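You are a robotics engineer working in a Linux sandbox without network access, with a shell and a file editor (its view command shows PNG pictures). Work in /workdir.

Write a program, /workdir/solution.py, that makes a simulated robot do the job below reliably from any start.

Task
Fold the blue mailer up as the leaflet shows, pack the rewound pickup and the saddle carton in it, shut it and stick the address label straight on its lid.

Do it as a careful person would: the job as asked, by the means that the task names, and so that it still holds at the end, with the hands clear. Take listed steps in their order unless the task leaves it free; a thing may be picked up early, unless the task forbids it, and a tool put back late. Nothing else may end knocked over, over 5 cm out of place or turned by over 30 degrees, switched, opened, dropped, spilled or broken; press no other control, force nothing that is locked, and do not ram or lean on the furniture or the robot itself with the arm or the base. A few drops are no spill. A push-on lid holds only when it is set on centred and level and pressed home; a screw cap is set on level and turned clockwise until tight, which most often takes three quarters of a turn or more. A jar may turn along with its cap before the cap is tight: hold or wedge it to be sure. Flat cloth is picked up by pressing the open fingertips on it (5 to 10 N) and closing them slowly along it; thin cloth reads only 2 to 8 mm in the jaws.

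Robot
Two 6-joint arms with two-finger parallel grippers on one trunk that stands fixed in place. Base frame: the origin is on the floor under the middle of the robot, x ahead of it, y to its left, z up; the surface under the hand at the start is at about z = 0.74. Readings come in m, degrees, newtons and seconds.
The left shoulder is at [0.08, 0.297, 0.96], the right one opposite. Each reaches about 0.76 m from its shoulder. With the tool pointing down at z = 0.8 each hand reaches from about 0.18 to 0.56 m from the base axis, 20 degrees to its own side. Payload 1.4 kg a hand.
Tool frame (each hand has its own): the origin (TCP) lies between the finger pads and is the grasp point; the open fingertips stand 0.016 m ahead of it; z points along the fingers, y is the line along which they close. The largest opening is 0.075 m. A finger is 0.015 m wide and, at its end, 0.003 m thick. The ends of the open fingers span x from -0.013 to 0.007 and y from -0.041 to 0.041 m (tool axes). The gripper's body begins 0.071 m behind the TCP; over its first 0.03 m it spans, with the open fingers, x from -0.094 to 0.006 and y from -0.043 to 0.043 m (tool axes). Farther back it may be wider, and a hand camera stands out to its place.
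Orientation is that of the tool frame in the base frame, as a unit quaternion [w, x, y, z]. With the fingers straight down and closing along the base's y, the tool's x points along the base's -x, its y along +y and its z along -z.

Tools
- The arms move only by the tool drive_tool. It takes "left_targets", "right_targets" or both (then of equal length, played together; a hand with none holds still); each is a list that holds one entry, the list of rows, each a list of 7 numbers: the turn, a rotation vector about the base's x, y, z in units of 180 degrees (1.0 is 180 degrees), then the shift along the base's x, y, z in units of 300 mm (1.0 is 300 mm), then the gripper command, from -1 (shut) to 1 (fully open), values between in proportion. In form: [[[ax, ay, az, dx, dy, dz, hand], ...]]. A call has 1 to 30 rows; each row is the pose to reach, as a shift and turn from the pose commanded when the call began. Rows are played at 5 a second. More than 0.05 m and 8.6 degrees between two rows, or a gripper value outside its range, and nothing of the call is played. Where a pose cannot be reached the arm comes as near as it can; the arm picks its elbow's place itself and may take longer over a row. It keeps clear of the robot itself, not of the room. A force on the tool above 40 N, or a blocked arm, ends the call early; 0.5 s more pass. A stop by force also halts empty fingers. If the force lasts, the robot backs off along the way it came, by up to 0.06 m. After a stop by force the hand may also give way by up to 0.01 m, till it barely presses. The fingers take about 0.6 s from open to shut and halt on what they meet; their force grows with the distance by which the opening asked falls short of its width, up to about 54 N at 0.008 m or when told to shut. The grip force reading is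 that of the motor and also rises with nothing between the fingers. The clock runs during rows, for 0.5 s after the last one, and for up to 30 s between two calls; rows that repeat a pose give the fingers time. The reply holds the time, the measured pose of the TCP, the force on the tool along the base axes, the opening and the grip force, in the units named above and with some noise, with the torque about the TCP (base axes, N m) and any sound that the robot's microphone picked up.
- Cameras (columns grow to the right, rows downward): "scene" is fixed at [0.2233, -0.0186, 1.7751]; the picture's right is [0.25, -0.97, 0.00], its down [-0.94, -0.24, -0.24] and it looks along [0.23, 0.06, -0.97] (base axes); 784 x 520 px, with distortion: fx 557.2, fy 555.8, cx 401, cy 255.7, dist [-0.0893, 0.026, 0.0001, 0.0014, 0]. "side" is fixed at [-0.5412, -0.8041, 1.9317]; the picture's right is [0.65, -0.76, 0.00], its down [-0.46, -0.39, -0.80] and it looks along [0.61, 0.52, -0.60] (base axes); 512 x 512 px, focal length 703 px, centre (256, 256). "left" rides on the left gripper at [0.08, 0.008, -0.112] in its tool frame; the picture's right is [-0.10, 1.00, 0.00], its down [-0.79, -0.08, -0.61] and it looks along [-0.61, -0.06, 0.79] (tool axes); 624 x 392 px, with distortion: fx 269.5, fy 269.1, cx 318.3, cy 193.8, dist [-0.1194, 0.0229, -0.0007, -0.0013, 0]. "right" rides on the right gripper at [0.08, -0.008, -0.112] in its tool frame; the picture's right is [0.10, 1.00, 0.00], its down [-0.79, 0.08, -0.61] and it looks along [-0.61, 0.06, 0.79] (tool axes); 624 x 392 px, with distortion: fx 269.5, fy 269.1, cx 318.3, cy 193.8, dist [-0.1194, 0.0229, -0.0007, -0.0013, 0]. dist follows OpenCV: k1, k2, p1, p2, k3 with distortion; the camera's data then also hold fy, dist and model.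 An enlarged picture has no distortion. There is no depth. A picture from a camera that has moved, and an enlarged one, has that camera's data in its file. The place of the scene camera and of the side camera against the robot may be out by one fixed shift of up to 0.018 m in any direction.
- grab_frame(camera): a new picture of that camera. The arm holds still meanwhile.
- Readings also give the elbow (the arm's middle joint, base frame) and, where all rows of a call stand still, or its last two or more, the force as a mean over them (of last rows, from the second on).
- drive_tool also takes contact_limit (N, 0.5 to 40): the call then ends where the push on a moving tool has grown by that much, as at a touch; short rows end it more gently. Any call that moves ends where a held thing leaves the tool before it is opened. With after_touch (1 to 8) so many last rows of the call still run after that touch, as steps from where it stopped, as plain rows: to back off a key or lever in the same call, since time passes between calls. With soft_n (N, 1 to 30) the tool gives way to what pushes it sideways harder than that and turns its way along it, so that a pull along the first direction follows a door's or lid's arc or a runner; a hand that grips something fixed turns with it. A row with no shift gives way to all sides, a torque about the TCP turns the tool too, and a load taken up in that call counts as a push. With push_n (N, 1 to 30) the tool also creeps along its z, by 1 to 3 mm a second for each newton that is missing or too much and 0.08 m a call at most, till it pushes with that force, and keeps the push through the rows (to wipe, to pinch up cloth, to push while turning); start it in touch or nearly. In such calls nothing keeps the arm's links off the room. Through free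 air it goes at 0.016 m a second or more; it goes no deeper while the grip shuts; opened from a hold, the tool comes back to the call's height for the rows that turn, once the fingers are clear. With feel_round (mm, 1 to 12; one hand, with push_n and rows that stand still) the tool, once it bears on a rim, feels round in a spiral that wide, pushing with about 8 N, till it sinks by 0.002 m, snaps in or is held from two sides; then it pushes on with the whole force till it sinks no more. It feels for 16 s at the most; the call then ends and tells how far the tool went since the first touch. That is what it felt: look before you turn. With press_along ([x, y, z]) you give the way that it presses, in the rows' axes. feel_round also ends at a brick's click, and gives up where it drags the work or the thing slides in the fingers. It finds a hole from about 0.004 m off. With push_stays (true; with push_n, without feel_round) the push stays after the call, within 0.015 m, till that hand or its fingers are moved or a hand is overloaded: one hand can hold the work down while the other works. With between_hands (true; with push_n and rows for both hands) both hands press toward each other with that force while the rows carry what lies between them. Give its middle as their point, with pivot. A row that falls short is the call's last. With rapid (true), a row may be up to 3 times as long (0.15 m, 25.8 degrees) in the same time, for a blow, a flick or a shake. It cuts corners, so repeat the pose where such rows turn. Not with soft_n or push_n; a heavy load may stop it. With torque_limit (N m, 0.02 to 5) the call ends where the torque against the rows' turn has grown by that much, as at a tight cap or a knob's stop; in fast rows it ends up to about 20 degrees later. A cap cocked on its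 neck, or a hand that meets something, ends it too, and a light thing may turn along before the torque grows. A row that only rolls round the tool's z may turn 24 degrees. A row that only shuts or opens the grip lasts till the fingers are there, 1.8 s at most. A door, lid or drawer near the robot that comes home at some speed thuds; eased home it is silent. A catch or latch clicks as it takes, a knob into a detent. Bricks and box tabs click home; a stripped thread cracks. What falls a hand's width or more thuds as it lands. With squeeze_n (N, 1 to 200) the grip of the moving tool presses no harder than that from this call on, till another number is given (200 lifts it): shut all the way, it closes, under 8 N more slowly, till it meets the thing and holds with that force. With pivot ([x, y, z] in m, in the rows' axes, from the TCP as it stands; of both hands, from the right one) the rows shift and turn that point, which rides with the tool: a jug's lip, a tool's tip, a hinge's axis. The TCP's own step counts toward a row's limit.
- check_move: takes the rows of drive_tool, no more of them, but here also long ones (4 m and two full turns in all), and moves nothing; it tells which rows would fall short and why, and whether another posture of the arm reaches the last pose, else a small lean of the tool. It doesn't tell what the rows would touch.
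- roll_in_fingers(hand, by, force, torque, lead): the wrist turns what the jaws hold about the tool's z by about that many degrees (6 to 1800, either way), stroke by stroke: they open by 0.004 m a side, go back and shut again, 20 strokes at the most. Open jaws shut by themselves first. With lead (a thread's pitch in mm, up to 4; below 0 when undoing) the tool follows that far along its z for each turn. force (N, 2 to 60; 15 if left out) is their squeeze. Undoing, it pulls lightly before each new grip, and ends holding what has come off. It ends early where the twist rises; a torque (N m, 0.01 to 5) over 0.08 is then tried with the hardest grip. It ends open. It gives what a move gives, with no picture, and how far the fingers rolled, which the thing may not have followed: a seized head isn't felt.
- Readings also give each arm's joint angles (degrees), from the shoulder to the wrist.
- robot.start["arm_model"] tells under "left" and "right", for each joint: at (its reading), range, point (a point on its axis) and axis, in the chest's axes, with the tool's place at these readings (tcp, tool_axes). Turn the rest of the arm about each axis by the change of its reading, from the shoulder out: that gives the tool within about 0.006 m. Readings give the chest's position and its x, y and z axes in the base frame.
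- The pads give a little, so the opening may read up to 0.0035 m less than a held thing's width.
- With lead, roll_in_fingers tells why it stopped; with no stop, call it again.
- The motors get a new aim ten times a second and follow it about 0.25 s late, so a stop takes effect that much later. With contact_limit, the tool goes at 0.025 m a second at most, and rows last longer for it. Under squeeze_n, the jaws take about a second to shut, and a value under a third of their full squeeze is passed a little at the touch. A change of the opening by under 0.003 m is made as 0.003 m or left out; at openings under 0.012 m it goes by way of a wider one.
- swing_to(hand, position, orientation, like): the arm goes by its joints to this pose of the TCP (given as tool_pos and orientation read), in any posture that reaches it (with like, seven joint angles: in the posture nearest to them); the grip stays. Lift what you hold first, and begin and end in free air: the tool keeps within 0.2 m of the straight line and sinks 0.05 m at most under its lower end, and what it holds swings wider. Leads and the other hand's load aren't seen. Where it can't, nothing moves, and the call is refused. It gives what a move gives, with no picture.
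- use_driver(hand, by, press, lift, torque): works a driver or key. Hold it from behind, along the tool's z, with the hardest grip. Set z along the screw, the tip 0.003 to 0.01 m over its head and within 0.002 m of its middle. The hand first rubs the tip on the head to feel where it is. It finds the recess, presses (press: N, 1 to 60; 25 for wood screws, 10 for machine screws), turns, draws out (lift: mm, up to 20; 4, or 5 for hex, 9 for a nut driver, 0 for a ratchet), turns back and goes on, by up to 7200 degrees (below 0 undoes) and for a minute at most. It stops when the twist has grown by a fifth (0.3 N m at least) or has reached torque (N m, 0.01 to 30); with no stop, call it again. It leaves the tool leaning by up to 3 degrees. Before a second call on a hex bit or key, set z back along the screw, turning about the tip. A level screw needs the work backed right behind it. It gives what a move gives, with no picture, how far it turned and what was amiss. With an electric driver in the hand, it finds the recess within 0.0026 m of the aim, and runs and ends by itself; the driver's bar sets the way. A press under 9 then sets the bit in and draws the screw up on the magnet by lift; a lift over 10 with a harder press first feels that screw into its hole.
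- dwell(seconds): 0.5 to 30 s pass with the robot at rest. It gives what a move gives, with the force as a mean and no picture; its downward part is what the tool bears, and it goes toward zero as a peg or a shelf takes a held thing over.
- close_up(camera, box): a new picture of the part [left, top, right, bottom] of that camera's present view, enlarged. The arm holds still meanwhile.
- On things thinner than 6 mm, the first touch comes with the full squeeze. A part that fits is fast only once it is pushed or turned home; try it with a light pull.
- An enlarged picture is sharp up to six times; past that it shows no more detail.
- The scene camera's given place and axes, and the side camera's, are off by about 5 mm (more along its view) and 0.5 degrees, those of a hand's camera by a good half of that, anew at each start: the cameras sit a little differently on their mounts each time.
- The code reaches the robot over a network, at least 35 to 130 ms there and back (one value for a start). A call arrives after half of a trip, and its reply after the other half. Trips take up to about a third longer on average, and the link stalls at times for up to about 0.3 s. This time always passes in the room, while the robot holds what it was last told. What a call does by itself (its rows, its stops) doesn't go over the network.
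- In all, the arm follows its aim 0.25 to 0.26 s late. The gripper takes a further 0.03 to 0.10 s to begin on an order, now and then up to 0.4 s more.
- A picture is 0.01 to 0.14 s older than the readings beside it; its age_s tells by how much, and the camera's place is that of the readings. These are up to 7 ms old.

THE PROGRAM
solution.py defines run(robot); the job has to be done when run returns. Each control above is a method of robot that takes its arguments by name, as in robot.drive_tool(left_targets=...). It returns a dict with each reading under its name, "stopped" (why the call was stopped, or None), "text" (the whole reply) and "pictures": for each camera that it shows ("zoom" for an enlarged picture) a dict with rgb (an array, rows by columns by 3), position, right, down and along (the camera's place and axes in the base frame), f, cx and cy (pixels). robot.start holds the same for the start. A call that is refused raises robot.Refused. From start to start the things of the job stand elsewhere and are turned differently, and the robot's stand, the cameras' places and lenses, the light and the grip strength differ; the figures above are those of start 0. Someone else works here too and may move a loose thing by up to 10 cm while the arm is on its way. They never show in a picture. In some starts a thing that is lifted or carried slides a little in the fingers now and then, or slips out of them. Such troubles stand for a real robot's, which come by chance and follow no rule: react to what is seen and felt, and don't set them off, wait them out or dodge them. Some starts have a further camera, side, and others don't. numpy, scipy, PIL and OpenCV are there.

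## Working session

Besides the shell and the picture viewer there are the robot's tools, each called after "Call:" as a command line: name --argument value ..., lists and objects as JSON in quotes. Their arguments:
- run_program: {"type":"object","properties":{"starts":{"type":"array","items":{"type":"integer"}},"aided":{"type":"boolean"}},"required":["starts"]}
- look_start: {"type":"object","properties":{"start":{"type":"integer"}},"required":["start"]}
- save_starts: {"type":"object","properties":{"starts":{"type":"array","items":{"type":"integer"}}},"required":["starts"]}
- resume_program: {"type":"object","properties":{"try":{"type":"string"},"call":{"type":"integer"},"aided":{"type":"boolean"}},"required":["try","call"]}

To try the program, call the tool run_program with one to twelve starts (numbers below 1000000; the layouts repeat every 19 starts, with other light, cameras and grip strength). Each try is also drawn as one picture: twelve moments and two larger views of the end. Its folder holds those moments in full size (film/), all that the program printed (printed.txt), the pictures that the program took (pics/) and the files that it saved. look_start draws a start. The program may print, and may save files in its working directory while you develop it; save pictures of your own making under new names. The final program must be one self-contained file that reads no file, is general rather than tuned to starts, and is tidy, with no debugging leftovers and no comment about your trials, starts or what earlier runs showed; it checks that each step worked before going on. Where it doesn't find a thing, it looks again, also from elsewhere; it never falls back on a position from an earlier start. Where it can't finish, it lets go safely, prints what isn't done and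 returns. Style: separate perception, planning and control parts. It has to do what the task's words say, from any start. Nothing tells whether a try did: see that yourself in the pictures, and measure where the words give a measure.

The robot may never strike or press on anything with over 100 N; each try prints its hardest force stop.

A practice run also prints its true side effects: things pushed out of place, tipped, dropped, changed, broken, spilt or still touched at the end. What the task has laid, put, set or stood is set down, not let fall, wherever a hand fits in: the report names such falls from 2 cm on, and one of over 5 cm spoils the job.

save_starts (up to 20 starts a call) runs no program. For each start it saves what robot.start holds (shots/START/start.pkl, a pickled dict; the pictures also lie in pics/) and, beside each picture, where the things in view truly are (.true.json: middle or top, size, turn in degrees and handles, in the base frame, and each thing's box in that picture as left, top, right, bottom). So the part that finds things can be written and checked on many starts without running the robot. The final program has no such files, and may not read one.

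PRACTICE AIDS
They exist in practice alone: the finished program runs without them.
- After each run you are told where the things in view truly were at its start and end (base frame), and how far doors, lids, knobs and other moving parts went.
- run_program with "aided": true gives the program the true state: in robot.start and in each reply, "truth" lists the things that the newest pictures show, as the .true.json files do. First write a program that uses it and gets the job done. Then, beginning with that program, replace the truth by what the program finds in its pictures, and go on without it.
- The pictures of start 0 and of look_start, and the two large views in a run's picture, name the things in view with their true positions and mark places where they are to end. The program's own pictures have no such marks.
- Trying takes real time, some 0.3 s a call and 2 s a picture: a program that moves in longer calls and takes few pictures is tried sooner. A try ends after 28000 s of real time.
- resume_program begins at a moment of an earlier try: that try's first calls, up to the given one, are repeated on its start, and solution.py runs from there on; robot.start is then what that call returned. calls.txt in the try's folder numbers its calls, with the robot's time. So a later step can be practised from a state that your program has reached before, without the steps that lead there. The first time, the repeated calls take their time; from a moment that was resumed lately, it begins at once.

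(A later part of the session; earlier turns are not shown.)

```bash
cd /workdir; wc -l src/*.py; echo; cat runs/112_start59/log.txt | cut -c1-260 | tail -70
```

```text
   102 src/10_geometry.py
   158 src/20_things.py
   149 src/30_arm.py
   305 src/40_perception.py
   167 src/45_tracking.py
   208 src/50_planning.py
   588 src/55_strokes.py
   198 src/57_places.py
   183 src/60_control.py
   617 src/70_job.py
  2675 total

[279] seen l d[1,3,1]y0 front=90 back=74 lo=48 lt=51!36 li=2!17
CK 279 279
cost inf
l ['left', -1] 13 1.4
WAY left strokes[] (399,40,-101)->(400,160,-100) 22@-178c180 22@-177c-180 22@-176c-179
[283] seen l d[-2,16,3]y2 front=59 back=74 lo=50 lt=51!36 li=2!17
[284] 4/4 l[-27,-44,49] e[3,8,6] F[-1,-3,2] o2.0 M[5,11]y-0t0 front=85/89 lt=36/51 li=17/2
[285] 4/4 l[-143,-72,48] e[4,14,6] F[2,1,4] o2.0 M[9,18]y-1t0 front=84/89 lt=36/51 li=17/2
[286] 4/4 l[-45,-77,73] e[1,-3,-3] F[1,-1,-1] o44.5 M[5,22]y-1t0 front=56/59 lt=36/51 li=17/2
[287] seen l d[2,24,0]y-1 front=56 back=74 lo=51 lt=49!36 li=1!17
CK 287 287
WAY right lid_hold_stroke['right',-74,1,74,88] (423,154,-101) 74@1c-7
[289] seen r d[1,-3,-2]y-0 front=55 back=71 lo=46 lt=48!36 li=1!17
[290] 4/4 r[59,59,106] e[0,4,2] F[-1,3,-1] o2.4 M[-4,5]y-1t0 back=87/88 lt=36/48 li=17/1
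[291] 2/2 r[60,59,105] e[1,4,0] F[-1,2,5] o2.4 M[-4,5]y-1t0 lt=36/48 li=17/1
WAY left roll_stroke['left',-1] (420,153,-101) 62@-157c-73 61@-145c-64 49@-122c-66 40@-90c-90
[293] seen l d[4,6,0]y-0 OFF[-7,-1]y-0 front=55 back=88 lo=46 lt=51!36 li=2!17
[294] 2/2 l[-129,-2,61] e[-1,-2,-4] F[-2,1,-1] o19.4 M[-7,-2]y-0t0 lo=52/46 lt=36/51 li=17/2
[295] 9/9 l[-79,1,36] e[1,1,8] F[-1,-4,9] o20.1 M[-6,-1]y1t0 front=56/86 lo=89/90 lt=38/90 li=116/90
[321] 2/2 l[-79,-2,85] e[0,-2,-4] F[0,1,-1] o40.5 M[-7,-11]y1t0 lo=52/54 lt=36/50 li=74/58
[322] seen l d[-6,-11,0]y1 front=58 back=87 lo=51 lt=48?6!36 li=64?6!74
CK 322 322
cost 4.0
WAY right lid_hold_stroke['right',-74,1,87,88] (416,157,-100) 74@0c-5
[325] seen r d[0,0,1]y-0 front=56 back=79 lo=55 lt=49!36 li=66!74
[326] 4/4 r[59,56,106] e[0,1,2] F[1,0,2] o2.0 M[0,-2]y0t0 back=85/88 lt=36/49 li=74/66
[327] 2/2 r[60,56,105] e[1,1,0] F[0,1,6] o2.0 M[0,-2]y0t0 lt=36/49 li=74/66
WAY left roll_stroke['left',-1] (416,156,-101) 62@-157c-73 55@-142c-67 49@-122c-66 40@-90c-90
[329] seen l d[1,-1,-2]y-0 front=53 back=86 lo=50 lt=46!36 li=64!74
[330] 2/2 l[-100,-2,54] e[-1,-2,-4] F[-3,1,-1] o52.4 M[-1,0]y0t0 lt=36/46 li=74/64
[331] 8/8 l[-75,-5,31] e[5,-5,2] F[0,1,0] o21.1 M[0,-1]y0t0 front=57/86 lo=89/90 lt=40/90 li=118/90
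[355] 2/2 l[-79,-3,85] e[1,-3,-4] F[1,0,-1] o40.1 M[-3,-12]y0t0 lo=52/54 lt=36/50 li=74/58 lid=6/1
[356] seen l d[-6,-13,1]y-0 front=58 back=84 lo=53 lt=58?7!36 li=52?7!74
CK 356 356
cost 4.2
WAY right lid_hold_stroke['right',-74,1,84,88] (403,164,-101) 74@-0c2
[359] seen r d[2,0,1]y-0 front=56 back=78 lo=56!52 lt=60!36 li=54!74
[360] 4/4 r[61,58,108] e[2,5,4] F[-1,2,1] o2.4 M[-3,5]y-1t0 back=87/88 lt=36/60 li=74/54
[361] 2/2 r[61,57,107] e[2,4,2] F[0,1,7] o2.4 M[-3,6]y-1t0 lt=36/60 li=74/54
WAY left roll_stroke['left',-1] (403,162,-101) 64@-146c-63 59@-132c-58 49@-122c-66 40@-90c-90
[364] seen l d[2,6,-1]y-1 front=51 back=88 lo=49 lt=58!36 li=53!74
[365] 2/2 l[-100,-2,55] e[0,-2,-2] F[-1,0,-2] o55.1 M[-3,-1]y-0t0 lt=36/58 li=74/53
[366] 8/8 l[-77,-3,31] e[3,-3,2] F[0,-5,7] o21.4 M[-2,-1]y-0t0 front=57/86 lo=89/90 lt=40/90 li=117/90
[390] 2/2 l[-79,-2,85] e[1,-2,-4] F[0,-1,-2] o40.1 M[-4,-10]y1t0 lo=52/54 lt=36/50 li=75/58
[391] seen l d[-5,-11,0]y1 front=57 back=87 lo=51 lt=46?6!36 li=66!75
CK 391 391
cost 4.8
WAY right lid_hold_stroke['right',-74,1,87,88] (398,166,-101) 74@-0c3
[394] seen r d[0,-1,1]y-0 front=56 back=80 lo=54 lt=48!36 li=68!75
[395] 4/4 r[59,53,108] e[0,0,4] F[1,0,2] o2.0 M[-21,-2]y1t0 back=87/88 lt=36/48 li=74/68
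[396] 2/2 r[60,53,107] e[1,0,2] F[1,0,5] o2.0 M[-21,-2]y1t0 lt=36/48 li=74/68
WAY left roll_stroke['left',-1] (397,166,-101) 64@-146c-63 59@-132c-58 49@-122c-66 40@-90c-90
[398] seen l d[-18,-4,-4]y1 front=56 back=86 lo=34 lt=46!40 li=73!78
[399] 2/2 l[-110,2,51] e[-3,2,3] F[2,-1,1] o54.7 M[1,0]y2t0 lo=4/34 li=103/73
[400] 8/8 l[-78,-2,29] e[2,-2,1] F[1,-2,0] o9.2 M[1,0]y2t0 front=56/86 lo=16/90 lt=36/90 li=75/90
[418] 2/2 l[-78,-1,85] e[2,-1,-3] F[1,0,-1] o39.4 M[1,-3]y2t0 lo=11/54 lt=33/50 li=72/58
[419] UNSEEN l d[0,0,0]y0 front=86?12 back=86 lo=54?12!11 lt=50?12!33 li=58?12!72
[420] seen s d[0,-2,5]y3 front=53 back=88 lo=34?7!12 lt=50?9!33 li=58?10!72
CK 420 420
  File "solution.py", line 2829, in do
    print('=====',name); getattr(j,name)(); checkpoint(j,j.rig,name); marks.append(f'{name}:{j.rig.robot.n}')
                         ~~~~~~~~~~~~~~~^^
  File "solution.py", line 2536, in roll_sides
    self.achieve(f"latch the {side} wall", lambda: f"{side} inner" in self.fast, functools.partial(self.roll_side, side))
    ~~~~~~~~~~~~^^^^^^^^^^^^^^^^^^^^^^^^^^^^^^^^^^^^^^^^^^^^^^^^^^^^^^^^^^^^^^^^^^^^^^^^^^^^^^^^^^^^^^^^^^^^^^^^^^^^^^^^^
  File "solution.py", line 2397, in achieve
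    raise Trouble(f"could not {aim}")
<run_path>.Trouble: could not latch the left wall

CK fail 420
```

```bash
cd /workdir; cat src/70_job.py
```

```text
# ======================================================================================
# The job: finding things, moving about, holding and shifting the mailer
# ======================================================================================

CALIBRATION_POSES = [(0, 0, 0, 0, 170), (25, 30, 80, -30, 110), (-20, -30, 70, 30, 120), (30, -25, -20, 0, 100),
                     (-15, 30, -70, 20, 120), (20, 0, -100, -20, 130), (-25, 0, 20, 40, 90), (35, 10, 110, 0, 90)]
LOOKOUTS = ((400, 250, 990), (400, 60, 990))
HAUNTS = {"leaflet": ((660, 0), 220, np.arange(-110, -69, 3)), "feeder": ((450, -330), 220, np.arange(-150, -29, 6))}


class Worker:
    """What all steps share: what is known of the things, and moves through free air."""

    def __init__(self, robot):
        self.rig = Rig(robot)
        self.room = Room()
        self.mailer = Mailer(pose(WORK_AREA))
        self.doubts = dict.fromkeys(PANELS, 1.0)
        self.fast = {}
        self.things = {}
        self.packed = {}
        self.pins = {}

    def note(self, name, frame):
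        self.things[name], self.room.blocks[name] = frame, obstacle(name, frame)

    def outlooks(self):
        """Pictures of the whole table: from above with the arms out of the way, then from each hand."""
        rig = self.rig
        for hand in HANDS:
            self.park(hand, FULL_OPENING)
        yield rig.look("scene")
        for hand in HANDS:
            for x, y, z in LOOKOUTS:
                self.go(hand, natural_pose(rig.arms[hand], (x, -SIDE[hand] * y, z), 20), FULL_OPENING)
                yield rig.look(hand)
                yield rig.look("scene")
            self.park(hand, FULL_OPENING)

    def find(self, name, *haunts):
        """Look for a thing in some regions (middle, reach, yaws), from one place after another."""
        for view in self.outlooks():
            for haunt in haunts:
                frame = find_figure(view, FIGURES[name], *haunt)
                if frame is not None:
                    return frame
        raise Trouble(f"the {name} is not to be seen")

    def survey(self):
        """Find the table's edges and the things on it."""
        self.room = Room(self.room.blocks, *table_edges(next(self.outlooks())))
        for name, haunt in HAUNTS.items():
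            self.note(name, self.find(name, haunt))
        for name in ITEMS:
            self.note(name, self.find(name, ((400, self.room.left_edge - 230), 240, np.arange(0, 180, 8))))

    def calibration_pose(self, hand, pitch, sideways, roll, x, height):
        """A pose from which a hand's camera sees the flat blank, as near to a given attitude as there is room for."""
        arm, s = self.rig.arms[hand], SIDE[hand]
        for share in np.arange(1, 0, -0.1):
            position = np.maximum(self.mailer.point(x, 30, height + 40 * (1 - share)), (340 - 40 * share, -np.inf, 0))
            tip = natural_pose(arm, position, share * pitch, share * sideways * s, share * roll * s)
            q, slack = arm.solve(tip)
            balls = arm.balls(q[None], FULL_OPENING)
            if slack > 4 and self.room.slack(balls, self.mailer)[0] > 12 and (balls[0, :, 2] - BALL_RADII).min() > TABLE + 60:
                return tip
        return None

    def calibrate(self):
        """Look at the flat blank from all round, to learn what the arms' readings and the cameras' data are off by."""
        rig, calibration = self.rig, self.rig.calibration

        def sight(view, reach):
            found = read_blank(view, self.mailer.point(0, 0), reach, yaw_of(self.mailer.frame) + np.arange(-8, 9, 2))
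            calibration.sightings += [(view, found[1])] if found else []
            return found

        self.mailer = Mailer(self.find("blank", ((330, 0), 240, np.arange(-150, -29, 3))))
        for hand in HANDS:
            self.park(hand, FULL_OPENING)
        self.mailer = Mailer((sight(rig.look("scene", self.mailer.point(0, 60), 260), 21) or [self.mailer.frame])[0])
        for hand in HANDS:
            for tip in (self.calibration_pose(hand, *wish) for wish in CALIBRATION_POSES):
                if tip is not None:
                    self.go(hand, tip, FULL_OPENING)
                    view = rig.look(hand)
                    calibration.fingertips[hand] += [(view, *found) for found in open_fingertips(view)]
                    sight(view, 45)
            self.park(hand, FULL_OPENING)
        if min(sum(view.hand == hand for view, _ in calibration.sightings) for hand in HANDS) < 4:
            raise Setback("the blank was not seen often enough")
        self.mailer = Mailer(rig.calibrate(self.mailer.frame))

    def fit(self, view, mailer):
        """Take the mailer as a picture has it; gives whether it was made out near a guess."""
        solid = np.concatenate([view.arms] + [spheres_in(name, mailer.frame @ berth) for name, berth in self.packed.items()])
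        doubts = {name: max(doubt, 2 + 3 * (mailer.angles[name] > 8)) for name, doubt in self.doubts.items()}
        fast = self.fast | ({} if mailer.angles["base"] else {"base": 0})
        guess = mailer.moved(flat_pose(*mailer.frame[:2, 3], yaw_of(mailer.frame), TABLE)).folded(fast)
        sight = see_mailer(view, guess, solid, doubts | dict.fromkeys(fast, 1e-6))
        if sight.good:
            self.mailer = sight.levelled(self.rig.tip(view.hand)[:3, 3] if view.hand else mailer.point(0, 0)).folded(fast)
            self.doubts = sight.doubts
        return sight.good

    def observe(self, camera):
        rig = self.rig
        return self.fit(rig.look(camera) if camera in HANDS else rig.look(camera, self.mailer.point(0, 20, 40), 230), self.mailer)

    def check(self, hand, shift=np.inf):
        """Make sure that the mailer is as it is believed to be, by a hand's camera or else from above."""
        was = self.mailer.frame
        if not self.observe(hand) and not self.observe("scene"):
            raise Setback("the mailer is not as expected")
        if np.linalg.norm((self.mailer.frame - was)[:2, 3]) + 1.5 * np.linalg.norm(turn_between(was, self.mailer.frame)) > shift:
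            raise Setback("the mailer has moved")

    def locate(self):
        """Find the mailer wherever it is, with its loose creases more and more in doubt."""
        for looks, view in enumerate(self.outlooks()):
            self.doubts = {name: max(doubt, min(5 + 5 * looks, 12)) for name, doubt in self.doubts.items()}
            frame = search_figure(view, card_figure(self.mailer), self.mailer.point(0, 0), 180, yaw_of(self.mailer.frame) + np.arange(-60, 61, 4))[0]
            view = view if view.hand else self.rig.look("scene", apply(frame, (0, 20, 40)), 230)
            if self.fit(view, self.mailer) or self.fit(view, self.mailer.moved(frame)):
                return
        raise Trouble("the mailer cannot be made out")

    def go(self, hand, goal, opening):
        rig = self.rig
        for _ in range(3):
            self.come_free(hand)
            rig.settle(hand)
            start = rig.tip(hand), rig.grip[hand]
            if rig.follow(hand, plan_route(rig.arms[hand], self.room, self.mailer, start, (goal, opening), rig.claims(OTHER[hand]))):
                return
        raise Setback(f"the {hand} arm does not get through")

    def draw_back(self, hand, distances, enough):
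        """Move a hand back or up by the least of some distances that gives it enough room, or else the most room."""
        rig, arm = self.rig, self.rig.arms[hand]
        tip = rig.tip(hand)
        poses = np.array([pose(away * unit(up * Z - tip[:3, 2])) @ tip for away in distances for up in (1, 0, 4)])
        q, reach = arm.solve(poses)
        slack = np.where(reach > 2, self.room.slack(arm.balls(q, rig.grip[hand]), self.mailer, others=rig.claims(OTHER[hand])), -99)
        if slack.max() > -1:
            rig.follow(hand, [Stop(poses[np.argmax(np.minimum(slack, enough))], self.mailer, rig.grip[hand], speed=70)])

    def come_free(self, hand):
        """Draw the fingers back if they may be touching the card."""
        if self.room.slack(self.rig.balls(hand), self.mailer)[0] < -1:
            self.draw_back(hand, (20, 40, 60), 4)

    def let_go(self):
        """Take both hands off the mailer and up, without trusting what is believed of it."""
        for hand in HANDS:
            self.unpin(hand)
            if self.rig.tip(hand)[2, 3] < self.mailer.top() + 40:
                self.draw_back(hand, (130, 100, 70, 40), 0)

    def park(self, hand, opening=0.0):
        self.unpin(hand)
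        goal = natural_pose(self.rig.arms[hand], (300, -SIDE[hand] * 430, 1000), 14)
        if np.linalg.norm((goal - self.rig.tip(hand))[:3, 3]) > 30:
            self.go(hand, goal, opening)

    def unpin(self, hand):
        if hand in self.pins:
            self.rig.follow(hand, self.pins.pop(hand)[1:])


class Handler(Worker):
    """Carries out the ways of doing a step, with the other hand holding the mailer."""

    def make_room(self, hand, stops):
        """Take the other hand away if it is near these stops."""
        if OTHER[hand] not in self.pins and gaps(swept(self.rig.arms[hand], stops[::2]), self.rig.claims(OTHER[hand])).min() < 35:
            self.park(OTHER[hand])

    def pinning(self, hand):
        """The spheres of the other arm if it holds the card down."""
        return self.rig.claims(OTHER[hand]) if OTHER[hand] in self.pins else None

    def still_helps(self, way, stops):
        """Whether the other hand presses the card down well enough for a way's stops where it is."""
        rig, hand = self.rig, OTHER[way.hand]
        old, arm, room = self.pins.get(hand, [None])[0], rig.arms[way.hand], self.room
        return (old and any(np.linalg.norm(old.mailer.point(x, y) - old.pose[:3, 3]) < 12 for x, y, _ in way.spots)
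                and all(room.slack(rig.balls(hand), stop.mailer, old.touch)[0] > -3 for stop in stops[::2])
                and plan_stroke(arm, room, stops) + 1 > plan_stroke(arm, room, stops, rig.claims(hand)))

    def help_with(self, way):
        """Have the other hand hold the mailer as a way needs it, or go out of the way."""
        hand, stops = OTHER[way.hand], sum(way.strokes(self.mailer), [])
        if not way.spots and not way.holds:
            self.park(hand)
        elif not self.still_helps(way, in_place(stops)):
            help_ = best_help(self.rig.arms, self.room.lenient(), way, stops)[1]
            if help_ is None:
                raise Setback("no way to hold the mailer")
            for either in HANDS:
                self.unpin(either)
            self.pin(hand, help_) if way.spots else self.hold(help_)

    def pin(self, hand, pin):
        self.approach(hand, [Stop(pose(15 * Z) @ pin.pose, self.mailer)])
        pin = pin.at(self.mailer.frame)
        self.rig.follow(hand, [Stop(pin.pose, self.mailer, 0, -Z, speed=30), pin])
        self.pins[hand] = [pin, Stop(pin.pose, self.mailer, speed=40), Stop(pose(15 * Z) @ pin.pose, self.mailer)]

    def hold(self, way):
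        """Have a hand do a way's strokes but for leaving the card."""
        self.approach(way.hand, sum(self.choose([way])[1], []))
        take, there, back = self.choose([way])[1]
        self.take_up(way.hand, take)
        self.play(way.hand, there, hold=3)
        self.pins[way.hand] = (take + there)[-1:] + back

    def choose(self, ways, others=None):
        """The best of some ways and its strokes."""
        cost, way, strokes = best_way(self.rig.arms, self.room.lenient(), self.mailer, ways, others)
        if way is None:
            raise Setback("no way to reach the card")
        return way, strokes

    def way_for(self, *steps, together=1):
        """The way to do the first of some steps, after sliding the mailer if need be to where the first few can be done."""
        for attempt in range(5):
            cost, way = best_first_way(self.rig.arms, self.room, self.mailer, steps[:together])
            if cost < 7 + 2 * attempt or attempt == 4:
                break
            goal = place_for(self.rig.arms, self.room, self.mailer, steps, together)
            slide = None if goal is None or np.allclose(goal, self.mailer.frame) else self.carrying(holding_ways(self.mailer), goal)
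            if slide is None:
                break
            self.perform(slide)
        if way is None:
            raise Setback("no place for the mailer where the card can be reached")
        return way

    def carrying(self, ways, goal):
        """The best of some grips, with the mailer slid to a place or as near to it as one grip allows."""
        for share in (1, 0.75, 0.5, 0.3) if goal is not None else ():
            part_way = blend(self.mailer.frame, goal, share)
            way = best_way(self.rig.arms, self.room, self.mailer, [carried(way, part_way) for way in ways])[1]
            if way:
                return way
        return None

    def approach(self, hand, stops):
        """Bring a hand to the first of some stops and look at the mailer from there."""
        self.unpin(hand)
        self.make_room(hand, stops)
        self.go(hand, stops[0].pose, stops[0].opening)
        self.check(hand, 24)

    def take_up(self, hand, stops):
        """Play the stops that take up the card; make sure that it is between the fingers, or else that it did not block them."""
        was = self.mailer
        self.play(hand, stops, hold=4)
        if self.rig.opening(hand) < 1 if grips(stops) else np.linalg.norm((self.rig.tip(hand) - stops[-1].pose)[:3, 3]) > 12:
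            self.play(hand, stops[::-1])
            self.expect(was)
            raise Setback("the fingers missed the card")

    def play(self, hand, stops, hold=1):
        if stops:
            self.rig.follow(hand, stops, hold)
            self.expect(stops[-1].mailer)

    def push(self, hand, stops, holding):
        """Push along some stops; gives whether the fingers got to the last one."""
        lag = self.rig.push(hand, stops, holding)
        self.expect(stops[-1].mailer)
        return lag < 15

    def expect(self, mailer):
        self.doubts |= {name: 12.0 for name in PANELS if abs(mailer.angles[name] - self.mailer.angles[name]) > 4}
        self.mailer = mailer

    def loosen(self, ear):
        """Pry up an ear that is too near the table for a finger to get under it."""
        for _ in range(3):
            if self.mailer.rise(ear) < 5:
                self.perform(self.choose(pry_ways(ear))[0])

    @contextlib.contextmanager
    def tilted(self, side):
        """Meanwhile the hand that holds the mailer lifts one side of it off the table."""
        hand = OTHER[side]
        hold = self.pins[hand][0]
        self.rig.follow(hand, [tilting(hold, side)], hold=2)
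        try:
            yield
        finally:
            self.rig.follow(hand, [Stop(hold.pose, self.mailer, speed=30), hold])

    def perform(self, way, seconds=0, finish=None):
        """Take up the card, bend it, hold it so for a while or finish it off, and leave it."""
        hand, other = way.hand, OTHER[way.hand]
< truncated lines 300-304 >
...lp_with(way)
        self.approach(hand, sum(self.choose([way], None if slides else self.pinning(hand))[1], []))
        take, there, back = self.choose([way], None if slides else self.pinning(hand))[1]
        with self.tilted(hand) if way.tilts else contextlib.nullcontext():
            self.take_up(hand, take)
        if slides:
            self.park(other)
        holding = self.pins[other][0] if way.pushes and way.holds else None
        before = self.mailer
        arrived = self.push(hand, there, holding) if way.pushes else self.play(hand, there)
        if grips(take) and self.rig.opening(hand) < 1:
            raise Setback("the card slipped out of the fingers")
        if seconds:
            self.rig.wait(seconds)
        if finish:
            finish(hand, there[-1])
        if holding:
            self.rig.follow(other, [holding], hold=0)
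        self.play(hand, back)
        if holding and not arrived:
            self.expect(before)
        self.check(hand)

    def achieve(self, aim, done, step, tries=4):
        """Do a step until its aim is reached; after a setback, take stock first."""
        for _ in range(tries):
            if done():
                return
            try:
                step()
            except Setback as setback:
                print(f"Trying again to {aim}: {setback}.")
                self.let_go()
                self.locate()
        if not done():
            raise Trouble(f"could not {aim}")


# ======================================================================================
# The job: folding, packing and labelling
# ======================================================================================

class Packer(Handler):
    """Picks up the things that are to be packed and sets them down."""

    def spot(self, name, camera, reach=30, yaws=np.arange(-24, 25, 8)):
        """Look for a thing round where it was, and take it as this camera has it; gives whether it was seen."""
        was = self.things[name]
        frame = find_figure(self.rig.look(camera), FIGURES[name], was[:3, 3], reach, yaw_of(was) + yaws)
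        if frame is not None:
            self.note(name, frame)
        return frame is not None

    def search(self, name):
        """Find a thing that is not where it was."""
        self.note(name, self.find(name, *((self.things[name][:3, 3], reach, np.arange(0, 180, 8)) for reach in (130, 400))))
        self.stow(name)

    def stow(self, name):
        """Count a thing as packed if it lies within the box's walls."""
        berth = inverse(self.mailer.frame) @ self.things[name]
        if self.fast and (np.abs(apply(berth, box_corners(SIZES[name]))[:, :2]) < (HALF_WIDTH + 4, HALF_DEPTH + 8)).all():
            self.packed[name] = berth
            del self.room.blocks[name]

    def picks(self, name):
        """The ways in which a thing can be picked up where it lies, once the mailer is out of the way."""
        elsewhere = self.mailer.moved(pose((2000, 0, TABLE)))
        return [way for way in pick_ways(name, self.things[name]) if best_way(self.rig.arms, self.room, elsewhere, [way])[1]]

    def holds(self, hand, name):
        return abs(self.rig.opening(hand) + 1 - SIZES[name][1]) < 3.5

    def fetch(self, way):
        """Grip a thing where the hand's camera sees it and lift it; gives its pose in the hand."""
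        hand, (name, was, pitch, roll, _) = way.hand, way.details
        above = way.strokes(self.mailer)[0][0]
        self.park(OTHER[hand])
        self.unpin(hand)
        self.go(hand, above.pose, above.opening)
        if self.spot(name, hand) and np.linalg.norm((self.things[name] - was)[:3, 3]) < 15:
            take, lift, _ = pick_stroke(self.mailer, name, self.things[name], pitch, roll)
            self.play(hand, take, hold=4)
            self.play(hand, lift)
            if self.holds(hand, name):
                return inverse(take[-1].pose) @ self.things[name]
            self.play(hand, take[::-1])
        self.search(name)
        raise Setback(f"the {name} was not where it had been")

    def transfer(self, way):
        """Take a thing to its place."""
        hand, arm, name = way.hand, self.rig.arms[way.hand], way.details[0]
        in_hand, (_, (_, *there), back) = self.fetch(way), way.strokes(self.mailer)
        del self.room.blocks[name]
        arm.load = apply(in_hand, box_corners(np.maximum(np.subtract(SIZES[name], 18), 0), (0, 0, 12))[::2])
        self.go(hand, there[0].pose, there[0].opening)
        arm.load = NO_LOAD
        if not back[0].apart and self.observe(hand):
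            there, back = ([stop.at(self.mailer.frame) for stop in stops] for stops in (there, back))
        self.play(hand, there)
        arrived = self.holds(hand, name)
        self.play(hand, back[:1], hold=3)
        self.play(hand, back[1:])
        placed = back[0].pose @ in_hand
        self.note(name, flat_pose(*placed[:2, 3], yaw_of(placed), TABLE))
        if not arrived:
            self.search(name)
            raise Setback(f"the {name} slipped out of the fingers")
        self.stow(name)

    def better_places(self, name):
        """Places to set a thing aside, if it lies where the work will be."""
        now = max(FAR_ENOUGH - distance_from_work(self.mailer, self.things[name]), 0) / 12
        return [place for place in parking_places(self.rig.arms["left"], self.room, self.mailer, name) if place[1] < now - 2.5]

    def clear_table(self):
        for name in sorted(ITEMS, key=lambda name: distance_from_work(self.mailer, self.things[name])):
            self.achieve(f"set the {name} aside", lambda: not self.better_places(name),
                         lambda: self.transfer(self.choose(transfer_ways(self.picks(name), self.better_places(name)[:40:2]))[0]))

    def pack(self):
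        def step(name):
            picks = self.picks(name)
            return lambda mailer: transfer_ways(picks, berths(mailer, name))

        for name in ITEMS:
            self.achieve(f"pack the {name}", lambda: name in self.packed,
                         lambda: self.transfer(self.way_for(*(step(name) for name in ITEMS if name not in self.packed))), 5)


class Job(Packer):
    """The steps of the leaflet."""

    labelled = False

    def get_ready(self):
        self.survey()
        self.achieve("calibrate", lambda: self.rig.arms["left"].zero_error.any(), self.calibrate, 3)
        self.survey()

    def fold(self, name, least, steps, seconds, together=1):
        """Bend a crease, in the first of some steps' ways, until it is seen to rest at an angle."""
        def step():
            self.perform(self.way_for(*steps, together=together), seconds)
            if self.doubts[name] > 9:
                self.locate()

        self.achieve(f"fold the {name}", lambda: self.mailer.angles[name] > least, step, 5)

    def settled(self, *names):
        """Take some creases to stay as they are, since from now on they are hard to see."""
        self.fast |= {name: self.mailer.angles[name] for name in names}

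    def raise_walls(self):
        self.fold("back", 32, (raise_ways, lay_ways), 8, together=2)
        self.achieve("raise the front wall", lambda: self.mailer.angles["front"] > 28 and self.mailer.angles["base"] < 10, self.lay_down, 5)
        self.fold("front", 72, (front_ways, overfold_ways), 15)
        self.fold("back", 70, (overfold_ways,), 15)

    def lay_down(self):
        if self.mailer.angles["base"] < 10:
            self.perform(self.way_for(tip_ways, lay_ways, together=2))
        ways = lay_ways(self.mailer)
        goal = place_for(self.rig.arms, self.room, ways[0].strokes(self.mailer)[-1][-1].mailer, [front_ways, overfold_ways])
        self.perform(self.carrying(ways, goal) or self.choose(ways)[0])

    def fold_ears(self):
        for _, side, wall in itertools.product(range(2), HANDS, ("back", "front")):
            self.fold(f"{side} {wall} ear", 72, (functools.partial(ear_ways, wall=wall, side=side),), 4)
        self.settled(*EARS["front"], *EARS["back"])

    def roll_sides(self):
        for side in HANDS:
            self.achieve(f"latch the {side} wall", lambda: f"{side} inner" in self.fast, functools.partial(self.roll_side, side))
        self.fast |= {"front": 89.5, "back": 91}

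    def roll_side(self, side):
        steps = [functools.partial(ways, side=side) for ways in (stand_ways, roll_ways)]
        self.fold(f"{side} outer", 25, steps, 4)
        self.perform(self.way_for(steps[1]), finish=functools.partial(self.latch, side))

    def latch(self, side, hand, pinch):
        """Pinch a rolled wall so that its tab lies over the slot; then lightly, and slide down it to drag the tab in."""
        def at(down, opening, force=0.0):
            return Stop(pose(-down * Z) @ pinch.pose, self.mailer, opening, -force * Z, speed=30)

        rig, clicks = self.rig, self.rig.clicks
        for squeeze in (11, 9, 14):
            rig.follow(hand, [at(0, 0)], 5)
            rig.follow(hand, [at(0, 15)], 3)
            rig.follow(hand, [at(0, 0)], 8, squeeze_n=squeeze)
            height = rig.tip(hand)[2, 3]
            for force in LATCH_FORCES:
                rig.follow(hand, [at(force / 2.5, 0, force)], 2)
                if rig.clicks > clicks or height - rig.tip(hand)[2, 3] > 11:
                    break
            rig.follow(hand, [at(14, 0), at(14, 15), at(0, 15)], squeeze_n=200)
            if rig.clicks > clicks:
                self.fast |= dict.fromkeys(side_parts(side), 90)
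                return

    def fold_flaps(self):
        self.fold("tuck", 54, (tuck_ways,), 5)
        self.settled("tuck")
        for side in HANDS:
            self.fold(f"{side} wing", 80, (functools.partial(wing_ways, side=side),), 4)
            self.settled(f"{side} wing")

    def is_shut(self):
        return self.mailer.angles["lid"] > 83

    def look_with(self, ways, others=None):
        """Take a picture from the best of some outlooks and fit the mailer to it; gives the picture."""
        way, ((stop,), _, _) = self.choose(ways, others)
        if others is None:
            self.make_room(way.hand, [stop])
        self.go(way.hand, stop.pose, 0)
        view = self.rig.look(way.hand)
        self.fit(view, self.mailer)
        return view

    def inspect_lid(self):
        """Look along the lid's hinge, since a lid that is ajar stands out from there; gives the picture."""
        self.fast.pop("lid", None)
        self.doubts["lid"] = 12.0
        view = self.look_with([Way(hand, hand == "right", look_stroke, (0, 0, 40), (SIDE[hand], 0, 1)) for hand in HANDS])
        if self.is_shut():
            self.settled("lid")
        return view

    def shut_lid(self):
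        def step():
            if self.mailer.angles["lid"] < 66 and not self.labelled:
                peels = self.peels()
                way = self.way_for(shut_ways, lambda mailer: stick_ways(mailer, peels))
                self.perform(way, 15, lambda *_: self.fast.update(tuck=90))
            else:
                self.perform(self.choose(press_ways(self.mailer, [(0, -30, 0)]))[0])
            self.inspect_lid()

        self.achieve("shut the lid", lambda: "lid" in self.fast, step)

    def label_on_feeder(self):
        return self.things["feeder"] @ pose(LABEL_ON_FEEDER)

    def peels(self):
        """The ways in which the label can be peeled off the feeder."""
        return [way for way in peel_ways(self.label_on_feeder()) if best_way(self.rig.arms, self.room, self.mailer, [way])[1]]

    def peel(self, grip):
        above = peel_stroke(self.mailer, self.label_on_feeder(), grip)[0][0]
        self.park("left")
        self.go("right", above.pose, above.opening)
        amiss = read_label(self.rig.look("right"), self.label_on_feeder())
        if amiss is None:
            self.note("feeder", self.find("feeder", HAUNTS["feeder"]))
            raise Setback("the label was not where it had been")
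        self.note("feeder", self.label_on_feeder() @ amiss @ inverse(pose(LABEL_ON_FEEDER)))
        take, there, back = peel_stroke(self.mailer, self.label_on_feeder(), grip)
        self.play("right", take, hold=4)
        self.play("right", there + back)
        if read_label(self.rig.look("right"), self.label_on_feeder()) is not None:
            raise Setback("the label did not come off the feeder")

    def label_in_hand(self, way):
        """How the label is off its expected place in the right hand's fingers, as the left hand's camera sees it."""
        as_right_has_it, hanging = self.mailer, hanging_label(way.details[0][0] + LABEL_DROOP, LABEL_HOVER)
        others = swept(self.rig.arms["right"], sum(way.strokes(self.mailer), []))
        view = self.look_with([Way("left", 0, look_stroke, (10, 10, 100), hanging[:3, 2] + Z / 2)], others)
        amiss, self.mailer = read_label(view, self.mailer.frame @ hanging), as_right_has_it
        return np.eye(4) if amiss is None else amiss

    def stick_label(self):
        peels = self.peels()
        way = self.way_for(lambda mailer: stick_ways(mailer, peels))
        self.peel(*way.details)
        self.approach("right", way.strokes(self.mailer)[0])
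        self.play("right", way.strokes(self.mailer)[0][:1])
        take, there, back = self.choose([Way("right", 0, stick_stroke, *way.details, self.label_in_hand(way))])[1]
        self.play("right", take + there)
        self.labelled, self.pins["right"] = True, there[-1:] + back
        self.pin("left", best_help(self.rig.arms, self.room, way, there[-1:] + back)[1])
        self.unpin("right")

    def label(self):
        self.achieve("stick the label on", lambda: self.labelled, self.stick_label)
        rows = [(LABEL_ON_LID[0], y, opening) for opening in (0, 38) for y in np.linspace(35, -33, 6)]
        self.perform(self.choose(press_ways(self.mailer, rows))[0])

    def finish(self):
        """See that the lid stays shut and that the label is on it, and take the hands clear."""
        amiss = read_label(self.inspect_lid(), self.mailer.frame @ pose(LABEL_ON_LID))
        self.shut_lid()
        for hand in HANDS:
            self.park(hand)
        if amiss is None or abs(yaw_of(amiss)) > 6:
            raise Trouble("the label is not straight on the lid")


def run(robot):
    job = Job(robot)
    steps = {"find the things": job.get_ready, "clear the table": job.clear_table, "raise the front and back walls": job.raise_walls,
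             "fold the ears in": job.fold_ears, "roll the side walls over": job.roll_sides, "pack": job.pack,
             "fold the tuck and the wings": job.fold_flaps, "shut the lid": job.shut_lid, "stick the label on": job.label,
             "check the parcel": job.finish}
    try:
        for name, step in list(steps.items()):
            step()
            del steps[name]
        print("The mailer is packed, shut and labelled.")
    except (Trouble, robot.Refused) as trouble:
        print(f"Stopped: {trouble}. Not done: {'; '.join(steps)}.")
        job.let_go()
```

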